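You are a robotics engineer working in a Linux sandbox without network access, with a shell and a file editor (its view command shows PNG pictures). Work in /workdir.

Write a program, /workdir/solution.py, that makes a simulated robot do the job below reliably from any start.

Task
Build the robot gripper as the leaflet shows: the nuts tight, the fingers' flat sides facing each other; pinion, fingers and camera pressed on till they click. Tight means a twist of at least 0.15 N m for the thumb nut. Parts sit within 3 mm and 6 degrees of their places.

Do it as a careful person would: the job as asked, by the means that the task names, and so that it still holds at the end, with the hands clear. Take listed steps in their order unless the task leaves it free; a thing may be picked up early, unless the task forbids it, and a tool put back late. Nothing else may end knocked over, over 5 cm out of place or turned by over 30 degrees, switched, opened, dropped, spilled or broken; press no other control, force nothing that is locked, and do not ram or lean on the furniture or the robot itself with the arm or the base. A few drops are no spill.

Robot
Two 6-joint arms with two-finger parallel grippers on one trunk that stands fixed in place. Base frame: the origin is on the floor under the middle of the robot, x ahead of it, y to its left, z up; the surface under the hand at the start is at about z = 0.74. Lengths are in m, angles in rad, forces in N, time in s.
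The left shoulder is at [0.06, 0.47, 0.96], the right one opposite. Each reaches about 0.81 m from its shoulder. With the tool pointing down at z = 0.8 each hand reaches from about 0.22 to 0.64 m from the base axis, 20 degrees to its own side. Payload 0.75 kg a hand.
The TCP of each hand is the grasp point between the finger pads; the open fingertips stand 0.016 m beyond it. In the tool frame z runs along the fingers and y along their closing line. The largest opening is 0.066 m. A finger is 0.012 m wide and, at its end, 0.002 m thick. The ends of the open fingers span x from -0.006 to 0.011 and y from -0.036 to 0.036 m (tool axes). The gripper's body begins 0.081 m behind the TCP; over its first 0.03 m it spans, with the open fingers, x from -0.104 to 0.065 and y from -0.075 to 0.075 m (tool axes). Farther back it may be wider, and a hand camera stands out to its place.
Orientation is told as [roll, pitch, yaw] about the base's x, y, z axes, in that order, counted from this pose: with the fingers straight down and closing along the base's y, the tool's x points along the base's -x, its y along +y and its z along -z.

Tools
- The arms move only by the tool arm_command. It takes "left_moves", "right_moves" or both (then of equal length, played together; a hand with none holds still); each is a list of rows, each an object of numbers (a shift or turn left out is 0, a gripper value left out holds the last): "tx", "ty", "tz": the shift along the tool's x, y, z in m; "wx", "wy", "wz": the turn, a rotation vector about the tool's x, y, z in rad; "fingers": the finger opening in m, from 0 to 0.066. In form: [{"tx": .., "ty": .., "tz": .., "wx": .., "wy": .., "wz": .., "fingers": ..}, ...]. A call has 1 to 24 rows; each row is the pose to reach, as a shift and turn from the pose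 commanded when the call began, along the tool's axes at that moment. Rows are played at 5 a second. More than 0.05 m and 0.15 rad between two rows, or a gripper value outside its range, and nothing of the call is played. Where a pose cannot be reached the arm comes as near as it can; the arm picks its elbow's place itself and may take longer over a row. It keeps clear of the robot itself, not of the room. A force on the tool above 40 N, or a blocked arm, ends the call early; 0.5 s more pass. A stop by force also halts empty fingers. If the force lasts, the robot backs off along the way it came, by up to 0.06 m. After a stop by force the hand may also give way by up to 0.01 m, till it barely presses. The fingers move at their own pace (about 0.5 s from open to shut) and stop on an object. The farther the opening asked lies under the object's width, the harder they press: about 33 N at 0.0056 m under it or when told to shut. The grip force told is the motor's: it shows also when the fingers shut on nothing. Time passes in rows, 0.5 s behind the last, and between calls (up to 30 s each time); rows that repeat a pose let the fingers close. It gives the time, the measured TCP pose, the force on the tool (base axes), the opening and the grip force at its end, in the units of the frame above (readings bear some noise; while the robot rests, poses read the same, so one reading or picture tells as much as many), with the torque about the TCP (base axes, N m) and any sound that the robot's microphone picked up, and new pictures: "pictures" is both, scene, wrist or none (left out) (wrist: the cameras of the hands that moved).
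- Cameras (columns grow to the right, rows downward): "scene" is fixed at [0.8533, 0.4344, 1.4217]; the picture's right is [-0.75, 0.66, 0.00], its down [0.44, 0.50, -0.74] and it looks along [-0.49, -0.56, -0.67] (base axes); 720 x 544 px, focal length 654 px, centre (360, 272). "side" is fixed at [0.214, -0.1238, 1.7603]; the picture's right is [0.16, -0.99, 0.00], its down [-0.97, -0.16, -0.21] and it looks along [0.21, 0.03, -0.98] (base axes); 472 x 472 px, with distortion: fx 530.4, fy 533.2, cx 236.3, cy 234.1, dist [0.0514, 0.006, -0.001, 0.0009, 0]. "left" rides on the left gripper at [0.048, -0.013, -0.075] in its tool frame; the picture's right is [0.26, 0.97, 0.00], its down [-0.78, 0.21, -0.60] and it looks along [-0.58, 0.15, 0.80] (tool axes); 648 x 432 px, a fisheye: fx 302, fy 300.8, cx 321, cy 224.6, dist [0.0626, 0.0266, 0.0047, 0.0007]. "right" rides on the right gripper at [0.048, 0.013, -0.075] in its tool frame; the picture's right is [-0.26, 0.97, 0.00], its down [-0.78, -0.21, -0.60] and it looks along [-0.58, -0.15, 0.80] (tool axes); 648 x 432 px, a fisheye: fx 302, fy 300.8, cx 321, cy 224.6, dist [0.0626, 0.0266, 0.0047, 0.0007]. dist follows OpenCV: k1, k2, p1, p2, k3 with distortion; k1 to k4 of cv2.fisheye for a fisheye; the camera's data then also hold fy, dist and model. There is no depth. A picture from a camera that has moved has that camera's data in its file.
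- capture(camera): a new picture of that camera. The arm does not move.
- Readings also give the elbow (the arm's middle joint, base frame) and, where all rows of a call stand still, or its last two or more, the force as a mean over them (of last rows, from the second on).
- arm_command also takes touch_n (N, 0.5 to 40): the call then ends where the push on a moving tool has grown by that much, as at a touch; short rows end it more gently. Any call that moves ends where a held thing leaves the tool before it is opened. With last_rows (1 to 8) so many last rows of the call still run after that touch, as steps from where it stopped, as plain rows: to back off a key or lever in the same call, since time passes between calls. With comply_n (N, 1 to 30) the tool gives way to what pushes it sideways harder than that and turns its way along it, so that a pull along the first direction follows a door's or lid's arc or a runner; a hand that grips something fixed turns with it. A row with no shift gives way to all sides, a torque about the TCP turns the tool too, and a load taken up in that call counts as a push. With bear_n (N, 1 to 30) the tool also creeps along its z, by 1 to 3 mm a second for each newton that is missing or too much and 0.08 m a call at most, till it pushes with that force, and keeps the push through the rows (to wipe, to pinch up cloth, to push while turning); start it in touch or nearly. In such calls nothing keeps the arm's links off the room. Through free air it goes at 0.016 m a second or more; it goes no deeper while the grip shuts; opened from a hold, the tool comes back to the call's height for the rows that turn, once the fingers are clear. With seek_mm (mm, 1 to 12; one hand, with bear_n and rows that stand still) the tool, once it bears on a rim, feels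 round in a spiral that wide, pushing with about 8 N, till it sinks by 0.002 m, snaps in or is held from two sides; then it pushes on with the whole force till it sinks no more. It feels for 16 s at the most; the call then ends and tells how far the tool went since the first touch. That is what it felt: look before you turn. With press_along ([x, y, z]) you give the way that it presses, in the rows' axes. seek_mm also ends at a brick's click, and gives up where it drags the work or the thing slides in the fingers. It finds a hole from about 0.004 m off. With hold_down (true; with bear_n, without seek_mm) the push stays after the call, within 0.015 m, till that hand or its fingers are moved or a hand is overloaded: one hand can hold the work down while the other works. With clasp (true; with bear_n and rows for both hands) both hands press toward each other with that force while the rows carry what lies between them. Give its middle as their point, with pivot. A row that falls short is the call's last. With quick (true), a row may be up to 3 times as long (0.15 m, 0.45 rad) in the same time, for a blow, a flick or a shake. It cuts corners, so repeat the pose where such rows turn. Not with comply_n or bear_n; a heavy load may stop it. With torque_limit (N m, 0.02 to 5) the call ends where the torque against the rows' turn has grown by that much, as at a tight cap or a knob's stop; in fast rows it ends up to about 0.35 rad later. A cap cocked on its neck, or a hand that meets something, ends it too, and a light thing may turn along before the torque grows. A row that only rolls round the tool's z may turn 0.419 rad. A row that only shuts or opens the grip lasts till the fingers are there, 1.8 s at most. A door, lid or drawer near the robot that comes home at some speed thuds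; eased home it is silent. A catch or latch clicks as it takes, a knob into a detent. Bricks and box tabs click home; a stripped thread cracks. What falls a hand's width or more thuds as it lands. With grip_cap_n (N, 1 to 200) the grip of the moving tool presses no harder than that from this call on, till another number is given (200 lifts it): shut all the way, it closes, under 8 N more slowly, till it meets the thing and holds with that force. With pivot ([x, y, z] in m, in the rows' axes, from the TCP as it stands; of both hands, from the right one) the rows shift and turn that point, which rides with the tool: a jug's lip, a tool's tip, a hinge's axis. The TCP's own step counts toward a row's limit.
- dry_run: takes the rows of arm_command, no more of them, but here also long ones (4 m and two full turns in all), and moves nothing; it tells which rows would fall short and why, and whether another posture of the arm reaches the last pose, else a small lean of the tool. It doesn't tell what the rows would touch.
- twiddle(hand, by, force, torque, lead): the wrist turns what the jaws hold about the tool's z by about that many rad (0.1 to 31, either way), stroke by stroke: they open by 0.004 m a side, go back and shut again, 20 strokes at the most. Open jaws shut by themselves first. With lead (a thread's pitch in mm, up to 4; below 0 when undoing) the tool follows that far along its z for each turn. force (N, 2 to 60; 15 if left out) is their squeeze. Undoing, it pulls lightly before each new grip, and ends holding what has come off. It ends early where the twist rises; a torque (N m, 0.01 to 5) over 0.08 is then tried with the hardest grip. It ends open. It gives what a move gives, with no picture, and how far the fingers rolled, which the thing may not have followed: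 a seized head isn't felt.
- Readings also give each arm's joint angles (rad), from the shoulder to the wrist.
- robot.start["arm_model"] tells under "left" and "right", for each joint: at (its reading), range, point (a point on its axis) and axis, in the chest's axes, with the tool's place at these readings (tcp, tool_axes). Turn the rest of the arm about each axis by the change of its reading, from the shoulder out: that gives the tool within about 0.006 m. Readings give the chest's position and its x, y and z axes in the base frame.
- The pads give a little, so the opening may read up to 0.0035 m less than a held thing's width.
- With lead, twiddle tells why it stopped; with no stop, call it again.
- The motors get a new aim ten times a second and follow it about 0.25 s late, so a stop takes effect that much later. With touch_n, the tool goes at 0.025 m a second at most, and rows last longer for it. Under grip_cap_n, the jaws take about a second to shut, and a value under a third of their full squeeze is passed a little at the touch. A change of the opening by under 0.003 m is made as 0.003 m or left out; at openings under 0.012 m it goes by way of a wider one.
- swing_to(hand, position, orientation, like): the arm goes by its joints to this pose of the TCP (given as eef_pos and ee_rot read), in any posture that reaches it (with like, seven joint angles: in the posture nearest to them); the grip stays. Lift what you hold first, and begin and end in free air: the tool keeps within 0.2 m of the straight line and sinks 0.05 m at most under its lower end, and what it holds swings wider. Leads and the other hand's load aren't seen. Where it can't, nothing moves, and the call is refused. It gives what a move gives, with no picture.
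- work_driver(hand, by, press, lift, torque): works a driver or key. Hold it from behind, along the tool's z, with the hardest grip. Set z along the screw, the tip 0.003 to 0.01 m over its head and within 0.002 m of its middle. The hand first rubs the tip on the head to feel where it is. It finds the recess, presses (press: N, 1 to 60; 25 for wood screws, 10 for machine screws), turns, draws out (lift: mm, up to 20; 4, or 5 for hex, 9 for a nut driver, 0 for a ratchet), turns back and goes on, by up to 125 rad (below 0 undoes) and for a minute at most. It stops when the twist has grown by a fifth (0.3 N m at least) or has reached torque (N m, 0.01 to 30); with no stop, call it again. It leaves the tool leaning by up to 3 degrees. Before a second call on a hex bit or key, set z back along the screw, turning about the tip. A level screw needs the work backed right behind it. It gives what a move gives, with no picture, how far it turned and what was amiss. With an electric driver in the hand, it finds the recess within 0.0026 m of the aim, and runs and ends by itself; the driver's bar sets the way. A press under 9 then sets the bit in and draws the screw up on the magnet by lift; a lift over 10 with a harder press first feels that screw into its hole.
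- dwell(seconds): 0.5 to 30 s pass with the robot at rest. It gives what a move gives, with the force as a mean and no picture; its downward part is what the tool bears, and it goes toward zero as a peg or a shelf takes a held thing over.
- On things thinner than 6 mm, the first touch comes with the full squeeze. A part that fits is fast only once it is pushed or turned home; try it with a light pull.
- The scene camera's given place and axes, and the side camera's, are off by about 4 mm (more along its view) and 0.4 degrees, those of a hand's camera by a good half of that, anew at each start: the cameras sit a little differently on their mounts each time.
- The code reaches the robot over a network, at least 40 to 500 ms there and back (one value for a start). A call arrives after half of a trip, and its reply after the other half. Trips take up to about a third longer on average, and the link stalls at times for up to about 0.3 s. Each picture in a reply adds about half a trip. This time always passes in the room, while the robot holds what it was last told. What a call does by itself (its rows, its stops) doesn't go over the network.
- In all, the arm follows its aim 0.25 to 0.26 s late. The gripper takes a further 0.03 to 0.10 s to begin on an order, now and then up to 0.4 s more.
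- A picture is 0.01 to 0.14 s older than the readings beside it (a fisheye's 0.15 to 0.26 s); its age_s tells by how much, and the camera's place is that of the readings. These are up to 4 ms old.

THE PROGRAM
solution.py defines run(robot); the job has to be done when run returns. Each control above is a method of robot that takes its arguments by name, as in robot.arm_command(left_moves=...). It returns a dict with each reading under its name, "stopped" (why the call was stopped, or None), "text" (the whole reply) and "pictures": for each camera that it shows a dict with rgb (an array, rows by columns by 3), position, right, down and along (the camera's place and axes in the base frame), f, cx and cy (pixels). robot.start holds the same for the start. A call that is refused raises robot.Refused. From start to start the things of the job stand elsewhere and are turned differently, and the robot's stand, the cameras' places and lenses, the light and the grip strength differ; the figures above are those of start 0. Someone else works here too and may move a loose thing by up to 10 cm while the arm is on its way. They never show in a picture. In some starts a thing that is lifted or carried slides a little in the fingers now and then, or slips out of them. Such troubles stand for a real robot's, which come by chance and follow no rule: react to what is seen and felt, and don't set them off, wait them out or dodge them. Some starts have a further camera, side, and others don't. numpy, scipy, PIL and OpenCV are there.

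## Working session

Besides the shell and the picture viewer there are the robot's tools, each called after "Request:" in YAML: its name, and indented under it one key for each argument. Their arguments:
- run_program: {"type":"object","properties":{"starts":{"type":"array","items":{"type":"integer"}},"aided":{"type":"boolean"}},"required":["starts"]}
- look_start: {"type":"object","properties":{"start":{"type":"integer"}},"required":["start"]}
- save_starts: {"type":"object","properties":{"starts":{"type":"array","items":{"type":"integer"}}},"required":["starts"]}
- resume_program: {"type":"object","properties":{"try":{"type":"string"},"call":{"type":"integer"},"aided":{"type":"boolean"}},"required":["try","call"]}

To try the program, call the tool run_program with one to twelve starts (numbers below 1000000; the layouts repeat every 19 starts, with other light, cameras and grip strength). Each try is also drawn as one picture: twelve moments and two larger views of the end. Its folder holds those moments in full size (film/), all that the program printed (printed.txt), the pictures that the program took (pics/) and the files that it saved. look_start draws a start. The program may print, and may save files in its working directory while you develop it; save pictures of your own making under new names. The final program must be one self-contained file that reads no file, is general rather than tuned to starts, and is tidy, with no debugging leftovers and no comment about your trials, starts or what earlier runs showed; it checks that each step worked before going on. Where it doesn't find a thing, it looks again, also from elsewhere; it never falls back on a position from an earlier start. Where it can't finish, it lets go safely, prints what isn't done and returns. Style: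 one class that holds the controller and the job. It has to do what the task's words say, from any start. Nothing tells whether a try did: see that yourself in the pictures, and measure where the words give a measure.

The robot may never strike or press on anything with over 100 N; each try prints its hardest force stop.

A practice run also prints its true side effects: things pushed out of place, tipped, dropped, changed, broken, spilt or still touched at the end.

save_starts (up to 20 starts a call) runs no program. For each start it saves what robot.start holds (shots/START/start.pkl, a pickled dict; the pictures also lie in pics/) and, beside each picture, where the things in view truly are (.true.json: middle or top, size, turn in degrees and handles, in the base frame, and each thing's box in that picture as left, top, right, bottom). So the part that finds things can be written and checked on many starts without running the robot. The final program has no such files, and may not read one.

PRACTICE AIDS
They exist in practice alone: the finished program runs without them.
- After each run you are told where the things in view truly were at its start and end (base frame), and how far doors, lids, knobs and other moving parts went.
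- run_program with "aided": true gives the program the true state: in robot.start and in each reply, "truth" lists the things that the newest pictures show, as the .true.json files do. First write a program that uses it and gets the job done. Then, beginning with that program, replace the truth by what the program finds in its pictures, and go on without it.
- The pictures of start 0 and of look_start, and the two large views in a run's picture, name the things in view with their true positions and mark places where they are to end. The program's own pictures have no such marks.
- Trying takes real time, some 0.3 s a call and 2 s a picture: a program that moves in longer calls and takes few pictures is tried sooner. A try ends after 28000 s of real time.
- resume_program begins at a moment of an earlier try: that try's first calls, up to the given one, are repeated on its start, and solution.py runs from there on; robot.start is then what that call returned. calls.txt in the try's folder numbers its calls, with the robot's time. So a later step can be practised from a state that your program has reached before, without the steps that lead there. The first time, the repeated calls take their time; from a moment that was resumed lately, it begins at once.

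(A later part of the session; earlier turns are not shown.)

```bash
cd /workdir && cat src/d_kit.py
```

```text
from c_arm import *


# ---------------------------------------------------------------- the kit

X, Y = np.eye(3)[:2]
MAT_TOP, MAT_THICKNESS, RAIL_TOP = 0.75, 0.01, 0.012

# The corners of the mat and of the area that is searched, and the studs (mm), in the axes of the gripper's base.
MAT_LOW, MAT_HIGH = np.array([-0.185, -0.36]), np.array([0.115, 0.36])
WORK_LOW, WORK_HIGH = np.array([-0.21, -0.46]), np.array([0.2, 0.46])
STUDS = [(x, y) for x in (22.5, -22.5) for y in (62, -62)]

# How far a fit may shift and turn a loose part that lies level, and one that leans on something.
LEVEL_SPREAD, LEANING_SPREAD = (0.004, 0.004, 0.0015, 0.02, 0.02, 0.2), (0.006, 0.006, 0.006, 0.12, 0.12, 0.2)

# The cost of changing a grip; the opening that a radian of slant adds; the slants at which a hand may come to a part.
REGRIP, SLANT_WIDTH = 1.5, 0.016
SLANTS = np.array([(angle, roll, pitch) for roll in (0, 0.1, -0.1, 0.2, -0.2) for pitch in (0, 0.065)
                   for angle in (0, 0.2, -0.2, 0.35, -0.35, 0.5, -0.5, 0.6, -0.6, 0.7, -0.7, 0.8, -0.8)])

# A rack's peg, and how far a rack may be off along the track during the work and at its end.
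PEG, WORKING_PLAY, FINAL_PLAY = np.array([0, 32, 74.5]) * MM, 3.5 * MM, 1.5 * MM

# A nut: its thread's pitch and length, the turn (rad) that brings it down, and the twist (N m) that it is given.
PITCH, NUT_RUN, TIGHT = 0.001, 0.0062, 0.26
FULL_RUN = 0.93 * 2 * np.pi * NUT_RUN / PITCH

# The height at which a nut is gripped, the opening round it and on it, and the turn (rad) of one row of a stroke.
NUT_GRIP, NUT_OPENING, NUT_HELD, STROKE_STEP = 0.011, 0.031, (0.016, 0.0235), 0.13


def base_shape():
    solids = [block(-30, 30, -74, 74, 0, 6, 4), block(-62, -29, -16, 16, 0, 6)]
    solids += frame((-15.4, 15.4, -36.9, 14.9), (-12.4, 12.4, -33.9, 11.9), 6, 18)
    solids += frame((-57.1, -40.8, -10.2, 10.2), (-53.2, -44.7, -6.25, 6.25), 6, 20)
    solids += [rod(x, y, 6, 6, 42) for x, y in STUDS]
    red = make_shape(solids, step=1.5, colours=('red',))
    for x, y in STUDS:
        a, b = np.sign([x, y])
        solids += [rod(x, y, 2.9, 42, 67.4), rod(x, y, 2.9, 67.4, 68.4, 2),
                   block(*sorted([a * 30.4, a * 38.4]), *sorted([b * 56.4, b * 74.4]), 0, 8),
                   block(*sorted([a * 12.4, a * 38.4]), *sorted([b * 74.4, b * 82.4]), 0, 8)]
    return make_shape(solids, step=1.5, colours=('red', 'white')), red


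def fixture_shapes():
    """What is fixed on the mat: the holders of the keepers, the camera and the fingers, and what lies flat."""
    solids = dict(rails=[block(30, 106, y - 4, y + 4, 0, 12) for y in (180, 260)], socket=[block(-24, -6, 309, 331, 0, 14)],
                  pegs=[block(-34.5, -27, y - 3.7, y + 3.7, 0, 8) for y in (-155, -210)],
                  flat=[block(-127, -111, y - 11, y + 11, 0, 1) for y in (-152, -262)] + [block(-180, -162, -67, 67, 0, 0.5)])
    return Rec(**{name: make_shape(own, step=3, colours=('white', 'grey', 'black')) for name, own in solids.items()})


def before_leaflet(points):
    """How far points in the base's axes stay from the leaflet, which leans back behind the middle of the mat."""
    return np.maximum((0.15 - points[..., 0]) * 0.92 + (points[..., 2] + MAT_THICKNESS) * 0.39, np.abs(points[..., 1]) - 0.25)


def part_shapes():
    rim = outline(-30, 30, -74, 74, 0, 4)
    ends = [np.vstack([rim[:10], [[-30, 52, 0], [30, 52, 0]]]), np.vstack([rim[10:], [[30, -52, 0], [-30, -52, 0]]])]
    track = [block(-30, 30, -74, 74, 0, 4, 4), block(17.3, 30, -53, 53, 4, 15), block(-30, -17.3, -53, 53, 4, 15),
             block(-9, 9, -53, 53, 4, 8)] + [(e + [0, 0, 4], e + [0, 0, 15]) for e in ends]
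    track_holes = [(circle(x, y, z, 3.4), s) for x, y in STUDS for z, s in ((15, 1), (0, -1))]
    return {
        'servo': make_shape([block(-11.9, 11.9, -22.4, 22.4, 0, 33.9, 1), rod(0, 11, 4, 33.9, 45), rod(0, 11, 2.9, 45, 50.6)],
                            [(circle(x, y, 34.2, 1.5, 12), 1) for x in (9, -9) for y in (19.5, -19.5)]),
        'track': make_shape(track, track_holes + [(circle(0, 0, 8, 5.3), 1), (circle(0, 0, 0, 5.3), -1)], 1.5),
        'pinion': make_shape([rod(0, 0, 10.35, 0, 6.6), rod(0, 0, 6.35, 6.6, 15.8)], [(circle(0, 0, 0, 3.15), -1)]),
        'rack': make_shape([block(9.3, 17, 0, 62, 0, 10), block(-8, 9.3, 0, 20, 4, 10), block(-8, 8, 0, 20, 10, 18),
                            block(-3.8, 3.8, 5.2, 14.8, 18, 29)]),
        'keeper': make_shape([block(-7.5, 7.5, -74, 74, 0, 4, 3.5)],
                             [(circle(0, y, z, 3.4), s) for y in (62, -62) for z, s in ((4, 1), (0, -1))], 1.5),
        'nut': make_shape([rod(0, 0, 10.7, 4, 16), rod(0, 0, 6.5, 0, 4)],
                          [(circle(0, 0, 16, 3.1), 1), (circle(0, 0, 0, 3.1), -1)]),
        'finger': make_shape([block(-8, 8, -9, 9, 0, 11.8), (outline(-8, 8, -9, 9, 11.8), outline(-8, 8, -9, -0.1, 48)),
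                              block(-5.45, 5.45, -6.9, -2.1, 48, 64.8)], [(outline(-4, 4, -5, 5, 0), -1)]),
        'pad': make_shape([block(-8.8, 8.8, -5.8, 5.8, 0.1, 21.8)]),
        'camera': make_shape([block(-10.75, 10.75, -12.8, 12.8, 11.5, 34.3, 1.2), block(-4, 4, -6, 6, 0, 11.5),
                              rod(0, 0, 6.9, 34.3, 42.9)], [(circle(0, 0, 42.9, 4.6), 1)]),
    }


def make_kit():
    """Each kind of part: its colours, its count, the turns that leave it alike, and its holds.

    A hold is a point (mm), the line along which the fingers close, the width there (mm) and a cost;
    holds that cost 1 or more serve only to move a part on the mat."""
    half, full = [np.eye(3), rot_z(np.pi)], [rot_z(a) for a in np.arange(24) * np.pi / 12]
    dark = ('grey', 'black', 'white')
    kinds = [
        Rec(name='servo', colours=('black',) + dark, count=1, alike=half[:1],
            holds=[((0, y, z), X, 24, abs(y) / 40 + (z - 23) / 20) for y in (-10, 0, 10) for z in (23, 30)]
            + [((0, 0, 23), Y, 45, 0.1), ((0, 0, 30), Y, 45, 0.5), ((0, -10, 17), UP, 34, 1)]),
        Rec(name='track', colours=('white',), count=1, alike=half,
            holds=[((0, y, z), X, 60, (y / 40) ** 2 + (z - 8) / 12) for y in (-39, -20, 0, 20, 39) for z in (8, 13)]),
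        Rec(name='pinion', colours=('orange', 'yellow'), count=1, alike=full,
            holds=[((0, 0, 13), X, 13, 0), ((0, 0, 15.5), X, 13, 0.1), ((0, 0, 5.5), X, 20, 0.9), ((0, 0, 2), X, 20, 1),
                   ((0, 0, 8), UP, 16, 1.5)]),
        Rec(name='rack', colours=('blue',), count=2, alike=half[:1],
            holds=[((0, 10, 13), Y, 20, 0), ((0, 10, 17), Y, 20, 0.3), ((0, 10, 18.5), X, 16, 0.35),
                   ((0, 10, 24), X, 7.6, 0.5), ((0, 10, 24), Y, 9.6, 0.5), ((-5, 10, 11), Y, 20, 0.5), ((6, 10, 8), Y, 20, 1)]
            + [((13.15, y, 7), X, 7.7, 1) for y in (32, 52)] + [((13.15, y, 5), UP, 10, 1) for y in (32, 52)]),
        Rec(name='keeper', colours=('white',), count=2, alike=half + [rot_x(np.pi), rot_y(np.pi)],
            holds=[((0, y, z), X, 15, (y / 60) ** 2 + abs(y) / 300 + cost)
                   for y in (-48, -15, 0, 15, 48) for z, cost in ((3.5, 0), (0.5, 0), (5, 0.3), (-1, 0.3))]),
        Rec(name='nut', colours=('yellow', 'orange'), count=4, alike=full,
            holds=[((0, 0, 10), X, 21.5, 0), ((0, 0, 14), X, 21.5, 0.4), ((0, 0, 6), X, 21.5, 1), ((0, 0, 8), UP, 16, 1.5)]),
        Rec(name='finger', colours=('red',), count=2, alike=half[:1],
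            holds=[((0, -3, z), X, 16, abs(z - 25) / 40) for z in (8, 15, 25, 35, 44)]
            + [((0, 0, 8), Y, 18, 1), ((0, -4.5, 56), X, 10.9, 1), ((0, -4.5, 56), Y, 4.8, 1)]),
        Rec(name='pad', colours=('black',) + dark, count=2, alike=half,
            holds=[((0, 0, z), line, width, cost + abs(z - 11) / 15) for z in (6, 11, 16)
                   for line, width, cost in ((X, 18, 0), (Y, 12, 1))]
            + [((0, y, 11), X, 18, cost) for y, cost in ((-3, 0.5), (3, 0.5), (-5, 1), (5, 1))] + [((0, 0, 11), UP, 22, 1.5)]),
        Rec(name='camera', colours=dark, count=1, alike=half,
            holds=[((0, 0, z), line, width, abs(z - 22) / 20) for z in (17, 22, 30) for line, width in ((Y, 26), (X, 22))]),
    ]
    shapes = part_shapes()
    for kind in kinds:
        kind.shape = kind.core = kind.hull = shapes[kind.name]
        if kind.name == 'pinion':
            kind.core = make_shape([rod(0, 0, 9, 0, 2), rod(0, 0, 6, 2, 16)])
            kind.hull = make_shape([rod(0, 0, 10.35, 0, 8), rod(0, 0, 6.35, 8, 16)])
        kind.shape.colours, kind.colour = kind.colours, kind.colours[0]
        kind.centre = centre_of(kind.core)
        kind.round = len(kind.alike) == len(full)
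        looks = kind.alike + [rot_x(np.pi), rot_y(np.pi)] * (kind.name == 'pad')
        kind.alike, kind.looks_alike = (np.array([pose(R, kind.shape.middle - R @ kind.shape.middle) for R in turns])
                                        for turns in (kind.alike, looks))
        kind.rests = distinct(kind, resting_ups(kind.core), 0.1)
        kind.ups = np.array([N[:3, :3] @ up for up in kind.rests for N in kind.alike])
        kind.stands = kind.rests[:1] + [up for up in kind.rests[1:] if kind.round and abs(up[2]) < 0.3
                                        or footing(kind, turn_onto(up, UP), unit(circle(0, 0, 0, 1))).min() > 0.2]
        kind.leans = distinct(kind, spread_directions(110), 0.22)
        kind.edge_count = mean_edge_count(kind.shape)
        kind.upright = 3 if kind.name == 'nut' else 1.5
        kind.dip, kind.drop = (2.5 * MM, 3 * MM) if kind.name == 'keeper' else (0, 0)
        kind.clicks = kind.name in ('pinion', 'finger', 'camera')
        kind.forces = (14, 21, 27, 32, 36, 36) if kind.clicks else {'keeper': (), 'pad': (12, 22, 22)}.get(kind.name, (10,))
        kind.play = {'rack': 8, 'pad': 4.5}.get(kind.name, 2.8) * MM
        kind.snug = {'camera': 1.5, 'pad': 4.5}.get(kind.name, 0) * MM
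        kind.grips = None
    return {kind.name: kind for kind in kinds}


def mean_edge_count(shape):
    """How many edge points a picture of a shape shows on average."""
    counts = []
    for way in spread_directions(12):
        f1, f2 = shape.n1 @ way, shape.n2 @ way
        facing = np.where(shape.kind == 1, f1 * f2 < 0, np.maximum(f1, f2) > 0.03)
        counts.append((~blocked(shape, shape.middle + way, shape.points[facing])).sum())
    return np.mean(counts)


def spread_directions(n):
    z, a = 1 - (2 * np.arange(n) + 1) / n, np.arange(n) * np.pi * (3 - np.sqrt(5))
    return np.stack([np.sqrt(1 - z * z) * np.cos(a), np.sqrt(1 - z * z) * np.sin(a), z], -1)


def centre_of(shape):
    cloud = np.stack(np.meshgrid(*np.linspace(shape.low, shape.high, 25)[1::2].T), -1).reshape(-1, 3)
    return cloud[depth_in(shape, cloud) > 0].mean(0)


def resting_ups(shape):
    """The directions, in a shape's axes, that point up when it rests on a level surface."""
    centre = centre_of(shape)
    faces = np.unique(ConvexHull(shape.corners).equations.round(6), axis=0)
    heights = -(faces[:, :3] @ centre + faces[:, 3])
    feet = centre + faces[:, :3] * heights[:, None]
    stable = (feet @ faces[:, :3].T + faces[:, 3]).max(1) < 1e-6
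    return -faces[stable, :3][np.argsort(faces[stable, 2])]


def at_rest(kind, M):
    return (kind.ups @ M[2, :3]).max() > 0.995


def footing(kind, R, ways):
    """How far a part that rests turned by R can be tilted toward each of some level directions before it topples."""
    corners = (kind.core.corners - kind.centre) @ R.T
    low = corners[:, 2].min()
    return np.arctan2((corners[corners[:, 2] < low + 0.05 * MM] @ ways.T).max(0), -low)


def tipped(kind, M, grips):
    """For each grip, a pose on one edge from which a part tips to its rest at M, and that keeps the hand more upright."""
    shape, fingers = kind.shape, (M @ grips)[:, :3, 2]
    ways = unit(fingers * (1, 1, 0))
    angles = np.clip(np.arccos(np.clip(-fingers[:, 2], -1, 1)) - 0.5, 0, 0.55 * np.maximum(footing(kind, M[:3, :3], ways), 0))
    poses = np.tile(M, (len(grips), 1, 1))
    poses[:, :3, :3] = Rotation.from_rotvec(np.cross(UP, ways) * angles[:, None]).as_matrix() @ M[:3, :3]
    poses[:, :2, 3] = (move(M, shape.middle) - poses[:, :3, :3] @ shape.middle)[:, :2]
    poses[:, 2, 3] = move(M, shape.corners)[:, 2].min() - (poses[:, 2, :3] @ shape.corners.T).min(1)
    return poses


def distinct(kind, ups, angle):
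    kept = []
    for up in ups:
        if all((kind.alike[:, :3, :3] @ up @ other).max() < np.cos(angle) for other in kept):
            kept.append(up)
    return kept


def turn_onto(a, b):
    """The shortest rotation that takes direction a to direction b."""
    axis = np.cross(a, b)
    if np.linalg.norm(axis) < 1e-6:
        return np.eye(3) if a @ b > 0 else turn(np.pi * unit(np.cross(a, X if abs(a[0]) < 0.9 else Y)))
    return turn(unit(axis) * np.arctan2(np.linalg.norm(axis), a @ b))


def laid(shape, R, xy, floor):
    """The pose of a shape turned by R, with its middle over xy, that just touches a floor."""
    return pose(R, np.r_[xy - (R @ shape.middle)[:2], floor - (shape.corners @ R[2]).min()])


def postures(kind, ups, steps):
    """Rotations that bring each of these directions up, at so many headings; of alike ones only one."""
    out = []
    for up in ups:
        same = int((kind.alike[:, :3, :3] @ up @ up > 0.9999).sum())
        out += [rot_z(2 * np.pi * i / steps) @ turn_onto(up, UP) for i in range(max(1, steps // same))]
    return out


def distance_between(a, A, b, B, reach=0.02):
    """The distance between two shapes at poses A and B (negative inside each other), counted up to a reach."""
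    least = reach
    if np.linalg.norm(move(A, a.middle) - move(B, b.middle)) < a.radius + b.radius + reach:
        D = inverse(A) @ B
        for shape, points in ((a, move(D, b.points)), (b, move(inverse(D), a.points))):
            points = points[((points > shape.low - least) & (points < shape.high + least)).all(1)]
            if len(points):
                least = min(least, -depth_in(shape, points).max())
    return least


def grips_of(kind):
    """All ways to hold a part: the tool's pose in the part's axes, the part's width there, and a cost."""
    if kind.grips is None:
        found = []
        for (point, line, width, cost), sign, a in itertools.product(kind.holds, (1, -1), np.radians(np.arange(0, 360, 7.5))):
            z = turn(line * a) @ (X if line[2] else -UP)
            R = np.stack([np.cross(sign * line, z), sign * line, z], 1)
            grip = pose(R, np.array(point) * MM - R @ PADS)
            if distance_between(PALM, grip, kind.hull, np.eye(4)) > 3 * MM and all(
                    distance_between(JAW, grip @ N, kind.hull, np.eye(4), 0.002) > 0.3 * MM for N in jaw_poses((width + 2) * MM)):
                turns = kind.alike[:12] if kind.round and not line[2] else [np.eye(4)]
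                found += [(N @ grip, width * MM, cost) for N in turns]
        poses, widths, costs = map(np.array, zip(*found))
        kind.grips = Rec(poses=poses, widths=widths, costs=costs.astype(np.float32))
    return kind.grips


def slanted(tools, slant):
    """Tool poses turned about their finger pads by a slant: angles about the upright and about their own x and y."""
    at_pads = tools @ pose(rot_x(slant[1]) @ rot_y(slant[2]), PADS)
    at_pads[..., :3, :3] = rot_z(slant[0]) @ at_pads[..., :3, :3]
    return at_pads @ shift(-PADS)


def unlike(kind, A, B):
    """The angle between two poses of a part, short of the turns that leave its outline alike."""
    traces = np.einsum('ij,nji->n', A[:3, :3].T @ B[:3, :3], kind.looks_alike[:, :3, :3])
    return float(np.arccos(np.clip((traces.max() - 1) / 2, -1, 1)))


def steps_of_leaflet():
    """The leaflet's steps: the kind of part, its pose in the base's axes, how deep it goes on (mm), and its slider.

    A slider is a rack with its finger and pad; it is free to move along the track."""
    half = rot_z(np.pi)
    steps = [('servo', None, (0, -11, 6), 12, 0), ('track', None, (0, 0, 42), 26.4, 0), ('pinion', None, (0, 0, 51), 5.6, 0),
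             ('rack', None, (0, -42, 46), 11, -1), ('rack', half, (0, 42, 46), 11, 1),
             ('keeper', None, (22.5, 0, 57), 11.4, 0), ('keeper', None, (-22.5, 0, 57), 11.4, 0)]
    steps += [('nut', None, (x, y, 61.5), 6.9, 0) for x, y in STUDS]
    steps += [('finger', half, (0, -32, 65), 10, -1), ('finger', None, (0, 32, 65), 10, 1),
              ('pad', None, (0, -27.5, 113.2), 16.3, -1), ('pad', None, (0, 27.5, 113.2), 16.3, 1),
              ('camera', None, (-49, 0, 8.5), 11.5, 0)]
    return [Rec(number=number, name=name, place=pose(R, np.array(p) * MM), depth=depth * MM, slider=slider,
                part=None, done=False, doubts=0, turned=0, firm_at=None)
            for number, (name, R, p, depth, slider) in enumerate(steps)]
```

```bash
cd /workdir && ls runs/044_start100 && sed -n 660,700p runs/044_start100/calls.txt | cut -c1-260; python dev/t_100.py 2>&1 | tail -50 | cut -c1-220
```

```text
calls.txt
film
film.png
pics
printed.txt
solution.py
660 1676.6 s arm_command
661 1677.5 s arm_command
662 1679.1 s arm_command
663 1682.5 s arm_command
664 1684.4 s arm_command
665 1685.2 s arm_command
666 1686.3 s arm_command
667 1687.3 s arm_command
668 1688.8 s arm_command
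669 1692.2 s arm_command
670 1694.2 s arm_command
671 1695.0 s arm_command
672 1696.1 s arm_command
673 1697.1 s arm_command
674 1698.6 s arm_command
675 1702.0 s arm_command
676 1704.0 s arm_command
677 1704.7 s arm_command
678 1706.1 s arm_command
679 1706.8 s arm_command
680 1708.0 s arm_command
681 1708.7 s arm_command
682 1710.3 s arm_command
683 1713.7 s arm_command
684 1715.7 s arm_command
685 1716.4 s arm_command
686 1717.8 s arm_command
687 1718.5 s arm_command
688 1719.7 s arm_command
689 1720.6 s arm_command
690 1722.2 s arm_command
691 1724.6 s arm_command
692 1727.9 s arm_command
693 1729.9 s arm_command
694 1731.9 s arm_command
695 1734.5 s arm_command
696 1736.5 s arm_command
697 1738.5 s arm_command
698 1741.7 s arm_command
699 1742.4 s swing_to
700 1744.6 s arm_command
  assembly sup 0.78 n 1262 [ 2.1  1.1  0.4 -0.   0.3 -0.3] #1
  slider -1 y 0 fill 945/1226 sup 0.68 n 371 [ 0.1 -0.3 -0.1] [-0.   0.1 -0. ] #2
  slider 1 y 2 fill 1096/1354 sup 0.65 n 378 [ 0.7  2.5 -0. ] [-0.1 -0.1 -0.2] #3
hold [ 1.4 -0.1 -0.3 -0.4 -0.2  0. ]
  hold sup 0.68 n 71 in 0.89 [-0.  -4.  -2.3 -0.1  0.5  1.1] #4
--- 661
  hold sup 0.61 n 74 in 0.89 [ 0.  -0.   0.   0.2  0.1  0.1] #5
  assembly sup 0.71 n 753 [ 1.6  0.8  0.2 -0.1  0.1 -0.1] #6
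  slider -1 y 0 fill 821/1128 sup 0.61 n 323 [ 0.4 -0.  -0. ] [0.  0.2 0.3] #7
OFF [-0.9 -2.  33.9] [ 0.2 -0.1 -0. ] enc 922.8
--- 662
  hold sup 0.65 n 76 in 0.84 [-0.   0.2  0.1  0.3  0.1  0. ] #8
  assembly sup 0.74 n 656 [ 1.2  0.9 -0.  -0.2  0.1 -0.1] #9
  slider -1 y 0 fill 794/1072 sup 0.63 n 278 [ 0.4 -0.1 -0. ] [0.  0.3 0.3] #10
OFF [-1.  -0.9 23.1] [ 0.6  0.  -0.1] enc 911.8
--- 663
  hold sup 0.63 n 73 in 0.83 [-0.  -0.1 -0.1 -0.1  0.   0.1] #11
  assembly sup 0.70 n 593 [ 1.1  0.8 -0.3  0.   0.1 -0.1] #12
  slider -1 y 0 fill 703/951 sup 0.64 n 219 [ 0.4  0.1 -0.1] [-0.   0.1  0.4] #13
OFF [-0.3 -0.3  9.8] [-0.   0.2 -0. ] enc 898.1
--- 669
  hold sup 0.62 n 87 in 0.84 [-0.1  0.7  3.4  0.7 -0.3 -0.6] #14
  assembly sup 0.66 n 590 [ 1.3  0.8  0.7 -0.1 -0.1 -0.2] #15
  slider -1 y 0 fill 628/851 sup 0.67 n 185 [ 0.  -0.3 -0.1] [ 0.  -0.3  0.3] #16
OFF [-0.2 -0.5 -1.9] [ 0.8 -0.  -0.1] enc 884.1
--- 670
  hold sup 0.52 n 86 in 0.85 [ 0.1  0.3  0.3  0.1  0.1 -0.1] #17
  assembly sup 0.73 n 582 [ 1.1  1.   0.5  0.  -0.2  0. ] #18
  slider -1 y -3 fill 603/859 sup 0.62 n 195 [ 0.6 -2.8  0. ] [0.  0.3 0.7] #19
OFF [ 0.4  5.5 17.3] [ 1.7  0.4 -0.3] enc 903.1
--- 677
  hold sup 0.61 n 66 in 0.98 [-0.5  4.2 -3.4 12.8  0.3  0.5] #20
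  assembly sup 0.66 n 579 [ 0.9  0.8  0.8 -0.  -0.2  0. ] #21
  slider -1 y -10 fill 243/400 sup 0.62 n 137 [ 0.6 -9.6 -0. ] [0.1 0.7 0.3] #22
OFF [ -6.2  12.9 -17.5] [13.1  2.4  0. ] enc 871.9
--- 678
  hold sup 0.51 n 87 in 0.92 [ 0.2  0.  -0.1  0.5 -0.   0. ] #23
  assembly sup 0.76 n 705 [ 0.5  1.1 -0.5 -0.1  0.2  0.1] #24
  slider -1 y -10 fill 770/955 sup 0.71 n 224 [  0.8 -10.2   0. ] [0.  0.5 0.5] #25
OFF [-0.8  2.2 11.4] [ 0.  -0.1 -0.1] enc 899.6
--- 683
  hold sup 0.46 n 70 in 0.95 [ 0.3  0.8  0.3  5.9 -0.9 -1. ] #26
  assembly sup 0.65 n 588 [ 0.6  1.3  0.4 -0.2  0.2  0.1] #27
  slider -1 y -10 fill 416/709 sup 0.60 n 243 [ -0.3 -10.2  -0. ] [-0.  -0.8  0.4] #28
OFF [ -0.5   3.1 -17.4] [ 5.7  0.1 -1. ] enc 871.5
```

```bash
cd /workdir && cat src/h_hand.py && grep -h "home" runs/043_start*/log.txt runs/042_start*/log.txt | grep -i pad | cut -c1-200 | head -70
```

```text
from g_plan import *


class Handler(Planner):

    # ------------------------------------------------------------ taking and putting down

    def come_down(self, arm, tool):
        """Move in along the fingers to a pose, and anew with a correction if the hand ends too far off."""
        correction = np.zeros(3)
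        for attempt in range(3):
            goal = tool @ shift(correction)
            if attempt:
                self.glide(arm, goal @ shift((0, 0, -0.025)), rest=1)
            near = goal @ shift((0, 0, -0.007))
            self.follow(arm, self.straight(arm, arm.tool, near, 0.012) + self.straight(arm, near, goal, 0.0025))
            error = move(inverse(tool) @ arm.tool, PADS) - PADS
            self.note('down', arm, tool)
            if not 2 * MM < np.linalg.norm(error) < 10 * MM or error[2] < -6 * MM:
                break
            correction = np.minimum(correction - 0.5 * error, (np.inf, np.inf, MM))
            correction += tool[2, :3] * max(0, -MM - tool[2, :3] @ correction)
        return np.linalg.norm(error) < 4 * MM

    def grasp(self, part, plan):
        """Check the part from just above, close on it, lift it and see how it sits in the fingers."""
        arm, kind, things = self.use(plan.arm), part.kind, self.obstacles(part)
        grip, halfway = (inverse(part.pose) @ slanted(part.pose @ plan.grip, plan.slant * share) for share in (1, 0.5))
        width = plan.width + SLANT_WIDTH * np.linalg.norm(plan.slant)
        gap = next((gap for gap in (0.012, 0.008, 0.0039) if self.fits(kind, part.pose, grip, width, things, gap)), 0.002)
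        view = self.look_from(arm, part.pose @ grip @ shift((0, 0, -0.035)), fingers=min(WIDEST, width + 2 * gap))
        seen = self.refit(view, kind, part.pose, (0.003, 0.003, 0.001, 0.03, 0.03, 0.001 if kind.round else 0.08), things)
        self.note('hover', view, seen, part)
        part.shunned.append((arm, plan.index))
        if seen.score < 0.45:
            raise Trouble(f'the {kind.name} is not where it was seen')
        part.pose = seen.pose
        if kind.name == 'pad' and self.find_open_end(part, [view]):
            part.shunned, part.failures = [], part.failures - 1
            raise Trouble('the pad lies the other way round')
        if not self.come_down(arm, part.pose @ grip):
            raise Trouble(f'the hand met something beside the {kind.name}')
        self.work_fingers(arm, 0)
        self.note('shut', arm, part.pose @ grip, plan)
        if not plan.width - 0.0055 < arm.opening < width + 0.001:
            raise Trouble(f'the fingers did not close on the {kind.name} as they should')
        lay = inverse(arm.tool) @ part.pose
        point, spin = move(lay @ plan.grip, PADS), turn_vector(turn_onto((lay @ plan.grip)[:3, 1], Y))
        holds = [nudged(lay, np.r_[0, -point[1], 0, spin * share], point) for share in (1, 0.5, 0)]
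        arm.load = Rec(kind=kind, part=part, hold=holds[0], grip=halfway, width=plan.width, support=0.65, job=None)
        self.parts = [other for other in self.parts if other is not part]
        self.glide(arm, self.raised(arm, arm.tool, 0.035), rest=1, pictures='wrist')
        self.check_hold(arm, self.hand_view(arm), holds[1:] if np.linalg.norm(spin) > 0.1 else [])

    def check_hold(self, arm, view, guesses=()):
        """Measure how the part sits in the fingers; it may have slid or turned between them, and a nut may be upside down.

        The picture tells a small part's distance poorly, so a change of that alone is not believed."""
        load, kind, shape = arm.load, arm.load.kind, arm.load.kind.shape
        others = [(other, inverse(view.tool) @ M) for other, M in self.obstacles()]
        bodies, sights, spread = [(shape, np.eye(4))], [(view, arm.mount)], (0.002, 0.0003, 0.001, 0.01, 0.03, 0.01)
        fits = [fit(bodies, guess, sights, spread, (4, 3, 2, 1.5, 1, 1), None, others) for guess in [load.hold, *guesses]]
        if max(item.support for item in fits) < 0.8 * load.support:
            for x, z, a in itertools.product((0, -0.003, 0.003), (0, -0.004, 0.004), (0, -0.12, 0.12, -0.3, 0.3)):
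                guess = nudged(load.hold, np.array([x, 0, z, 0, a, 0]), PADS)
                fits.append(fit(bodies, guess, sights, np.multiply(spread, 2), (7, 5, 3, 2, 1.5, 1, 1), None, others))
        found = max(fits, key=lambda item: item.support + 0.03 * (item is fits[0])
                    - 0.3 * angle_of(inverse(load.hold) @ item.pose)
                    + 0.4 * contrast(view, arm.mount, shape, item.pose, kind.colour).inside)
        if kind.name == 'nut':
            for z in np.arange(-6, 7, 2) * MM + shape.high[2]:
                other = fit(bodies, found.pose @ pose(rot_x(np.pi), UP * z), sights, spread, (4, 3, 2, 1.5, 1, 1), None, others)
                if other.support > max(0.6, found.support + 0.12):
                    found = other
                    break
        self.note('hold', view, arm, found)
        middle = move(found.pose, shape.middle)
        slid, sight = middle - move(load.hold, shape.middle), unit(middle - arm.mount[:3, 3])
        unsure = 1.2 * MM if kind.name == 'pad' else 0.5 * MM * bool(load.job and shape.radius < 0.02)
        only_depth = np.linalg.norm(np.cross(slid, sight)) < unsure
        load.hold, load.support = shift(-sight * (slid @ sight) * only_depth) @ found.pose, found.support
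        if found.support < 0.25 or angle_of(load.hold @ load.grip) > 0.6:
            raise Trouble(f'the {kind.name} sits badly in the fingers')

    def put_down(self, arm, place):
        """Set the held part on the mat and leave it."""
        load = arm.load
        self.travel(arm, shift((0, 0, 0.015)) @ place @ inverse(load.hold), rest=1, pictures='wrist')
        if load.support > 0.25:
            self.check_hold(arm, self.hand_view(arm))
        self.glide(arm, shift((0, 0, -MM)) @ place @ inverse(load.hold), 0.003)
        self.let_go(arm, 0.004)

    def stow(self, arm):
        """Put the held part on a free spot of the mat, as nearly as it is held as it can rest."""
        load, kind, things, options = arm.load, arm.load.kind, self.obstacles(), []
        R = (arm.tool @ load.hold)[:3, :3]
        up = R @ kind.ups[np.argmax(kind.ups @ R[2])]
        for spot, a, rise in itertools.product(self.free_spots(load.part), np.arange(24) * np.pi / 12, (0, 0.004, 0.012)):
            place = laid(kind.shape, rot_z(a) @ turn_onto(up, UP) @ R, spot[:2], self.base[2, 3] + rise)
            tool = place @ inverse(load.hold)
            options.append((min(strain(arm, backward(arm.shoulder, tool)), 99) + 300 * rise, place, tool))
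        options.sort(key=lambda option: option[0])
        load.support = 0
        self.put_down(arm, next((place for _, place, tool in options if self.clearance(
            arm, tool, min(WIDEST, arm.opening + 0.01), things, False) > 0), options[0][1]))

    def let_go(self, arm, gap):
        load, opening = arm.load, max(arm.opening, arm.load.width)
        load.part.pose, arm.load = arm.tool @ load.hold, None
        self.parts.append(load.part)
        self.work_fingers(arm, min(WIDEST, opening + 2 * gap))
        self.glide(arm, arm.tool @ shift((0, 0, -0.03)))

    def pick_part(self, step):
        """A loose part for a step, just seen from near by."""
        kind = self.kit[step.name]
        for surveys in range(4):
            loose = [part for part in self.parts if part.kind is kind and not part.step]
            if loose and (surveys or not self.lacking(kind) and any(part.failures < 3 for part in loose)):
                part = min(loose, key=lambda part: part.failures + np.linalg.norm((part.pose - self.base @ step.place)[:3, 3]))
                if self.inspect(part):
                    return part
                self.decoys.append((kind, move(part.pose, kind.shape.middle)))
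            self.survey()
        raise Trouble(f'no {kind.name} was found')

    def carry(self, part, plan):
        """Take a part up and, unless the plan is to fit it, put it down on its new spot."""
        self.note('move', part, plan)
        self.grasp(part, plan)
        if plan.slant.any():
            self.stow(plan.arm)
            part.shunned = []
        elif not plan.final:
            self.put_down(plan.arm, plan.place)
            part.pose, part.shunned = plan.rest, []

    def fetch(self, step):
        """Bring a part into a hand that can fit it; gives that arm and the part's goal in the base's axes."""
        part = self.pick_part(step)
        part.failures += 1
        for _ in range(6):
            plan = self.plan(part, step)
            if plan is None and not self.clear_round(part):
                part.failures += 2
                raise Trouble(f'no grip takes the {step.name} to its place')
            if plan:
                self.carry(part, plan)
                if plan.final:
                    return plan.arm, inverse(self.base) @ shift(-UP * part.kind.drop) @ plan.place
            if not self.inspect(part):
                break
        raise Trouble(f'the {step.name} could not be brought to hand')

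    def last_step_for(self, part):
        return [step for step in self.steps if step.name == part.kind.name][-1]

    def put_aside(self, part):
        """Move a loose part to a free spot of the mat; tells whether a hand could get at it."""
        part.failures += 1
        if not self.inspect(part):
            self.survey()
            raise Trouble(f'the {part.kind.name} is not where it was seen')
        plan = self.plan(part, self.last_step_for(part), False)
        if plan:
            self.carry(part, plan)
            part.handy, part.failures = True, 0
        return bool(plan)

    def clear_round(self, part):
        """Move the nearest loose neighbour of a part away; tells whether there was one."""
        gaps = [(distance_between(part.kind.shape, part.pose, other.kind.shape, other.pose, 0.05), k)
                for k, other in enumerate(self.parts) if other is not part and not other.step]
        return any(self.put_aside(other) for other in [self.parts[k] for gap, k in sorted(gaps) if gap < 0.05])

    def bring_forward(self):
        """Move loose parts from behind the base to the front while the hands can still get at them."""
        for part in [part for part in self.parts if not part.step and not part.handy and part.failures < 6]:
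            part.handy = not self.gets_hemmed_in(part, self.last_step_for(part)) or self.put_aside(part)
```

```bash
cd /workdir && cat dev/raw.py; ls runs/044_start100/pics | awk -F_ '$1>=655 && $1<=700' | grep png | tr '\n' ' '; python dev/raw.py 044_start100 660 684 "(130,400,190,460)" 400
```

```text
import sys,glob,cv2,numpy as np,os
run,a,b=sys.argv[1],int(sys.argv[2]),int(sys.argv[3]); crop=eval(sys.argv[4]) if len(sys.argv)>4 else (0,432,0,648); w=int(sys.argv[5]) if len(sys.argv)>5 else 320
F=[f for f in sorted(glob.glob('/workdir/runs/%s/pics/*.png'%run)) if a<=int(os.path.basename(f).split('_')[0])<=b]
T=[]
for f in F:
    im=cv2.imread(f)[crop[0]:crop[1],crop[2]:crop[3]]; im=cv2.resize(im,(w,w*im.shape[0]//im.shape[1]),interpolation=cv2.INTER_CUBIC)
    cv2.putText(im,os.path.basename(f)[:-4],(2,12),0,0.45,(0,0,255),1); T.append(im)
n=max(1,1600//w); T+=[T[0]*0]*(-len(T)%n)
cv2.imwrite('/workdir/tmp/a.png',np.vstack([np.hstack(T[i:i+n]) for i in range(0,len(T),n)]))
print(len(F))
655_right.png 656_right.png 657_right.png 660_right.png 661_right.png 662_right.png 663_right.png 669_right.png 670_right.png 677_right.png 678_right.png 683_right.png 686_right.png 687_right.png 688_right.png 691_right.png 693_right.png 696_right.png 697_right.png 698_right.png 699_right.png 700_right.png 9
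```

View /workdir/tmp/a.png

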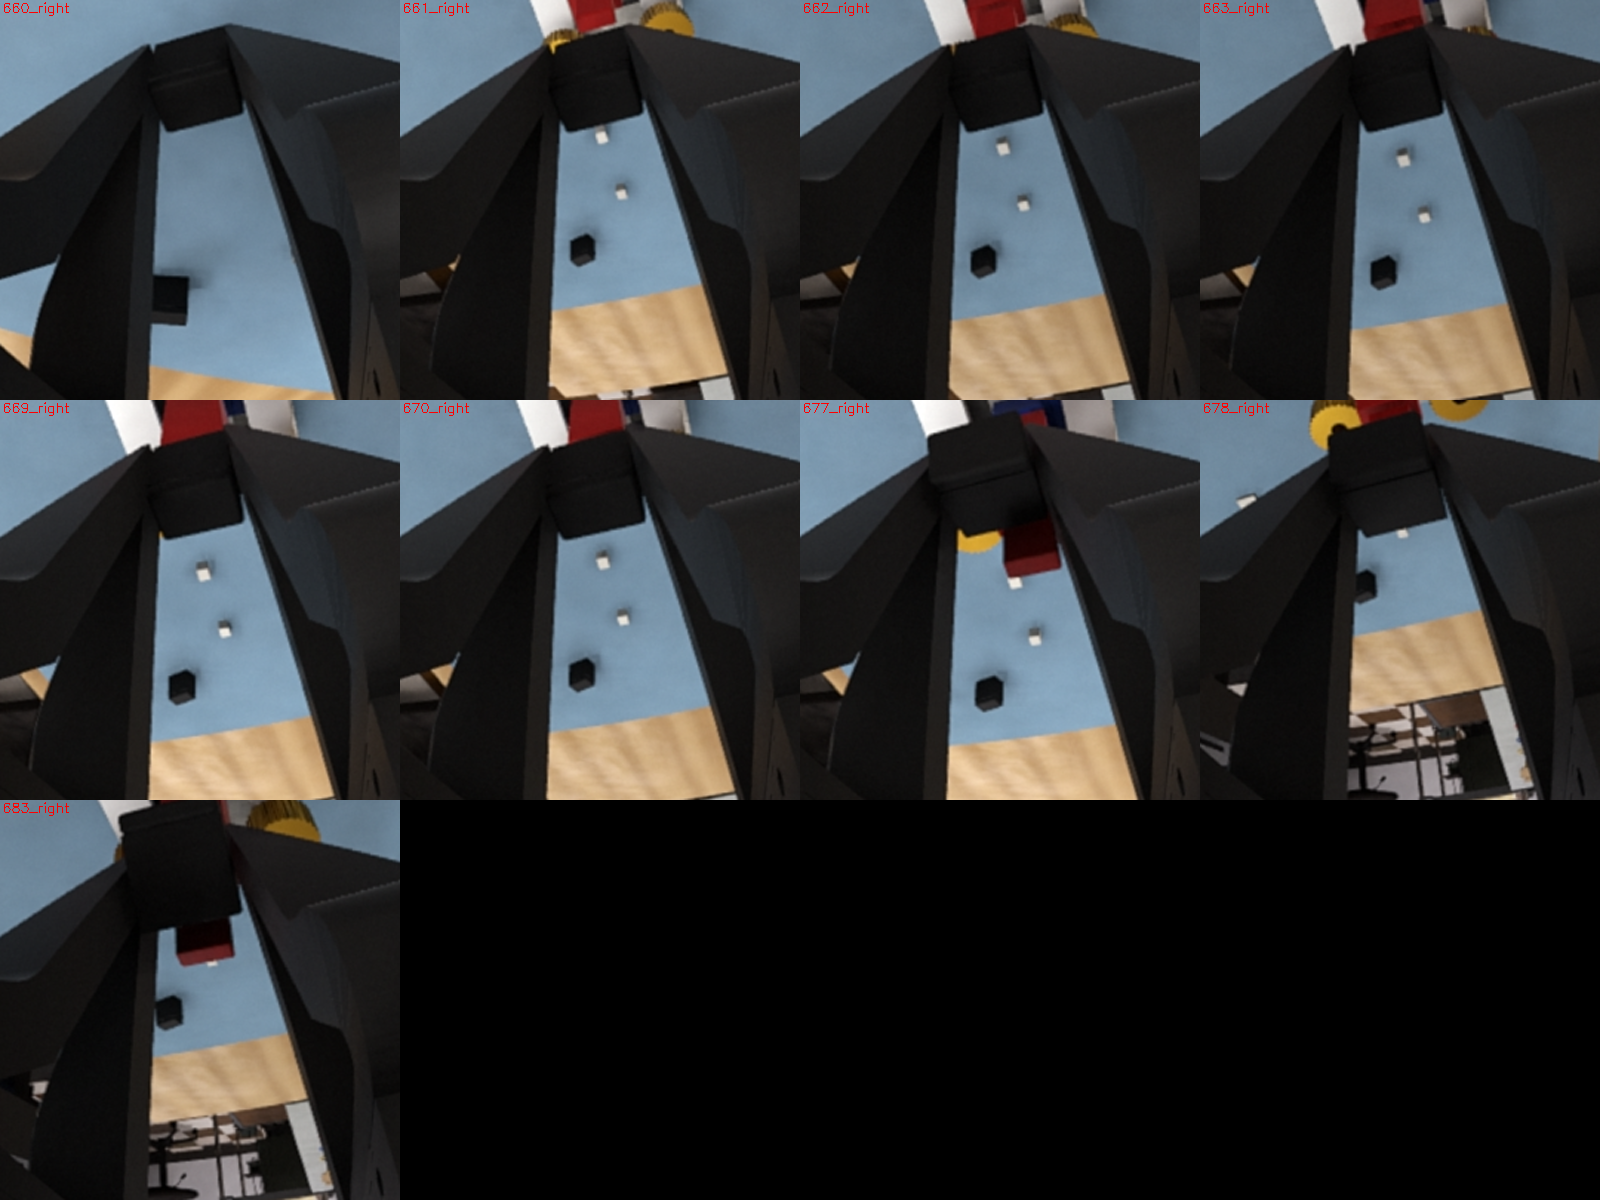

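```bash
cd /workdir && grep -n "home\|'hold'" dev/exp.py | cut -c1-260; grep -h -i "home" runs/04[0-3]_start*/log.txt | head -5
```

```text
48:        elif tag=='hold': v,arm,f=a; c=contrast(v,arm.mount,arm.load.kind.shape,f.pose,arm.load.kind.colour); s.say(' ',tag,'sup %.2f n %d in %.2f'%(f.support,f.count,c.inside),pr(inverse(arm.load.hold)@f.pose).round(1),s.shot(tag,v,[[(arm.load.kind.shape,f
56:        elif tag=='home': job,e,arm=a; s.say('HOME',r1(e[:3]),r1(e[3:],57.3),'F',arm.force,'snap' in s.sounds)
[65 225] HOME [0.2 0.4 0.3] [ 0.1 -0.1  0. ] F [4.  4.4 0.2] False
[85 269] HOME [-0.7  0.7  0.3] [-0.4  0.9 -0.1] F [ 5.2 -5.9  0.1] False
[145 437] HOME [-0.3  0.6  0. ] [-0.4  0.  -0.4] F [ 9.3 -8.9  1.8] False
[161 477] HOME [-0.4 -0.4  0.3] [ 0.1 -1.8  0.5] F [ 8.7 14.  -0.1] False
[179 532] HOME [0.4 0.1 2.8] [ 0.3  0.6 -0.2] F [ 1.6  0.2 -0.9] False
```

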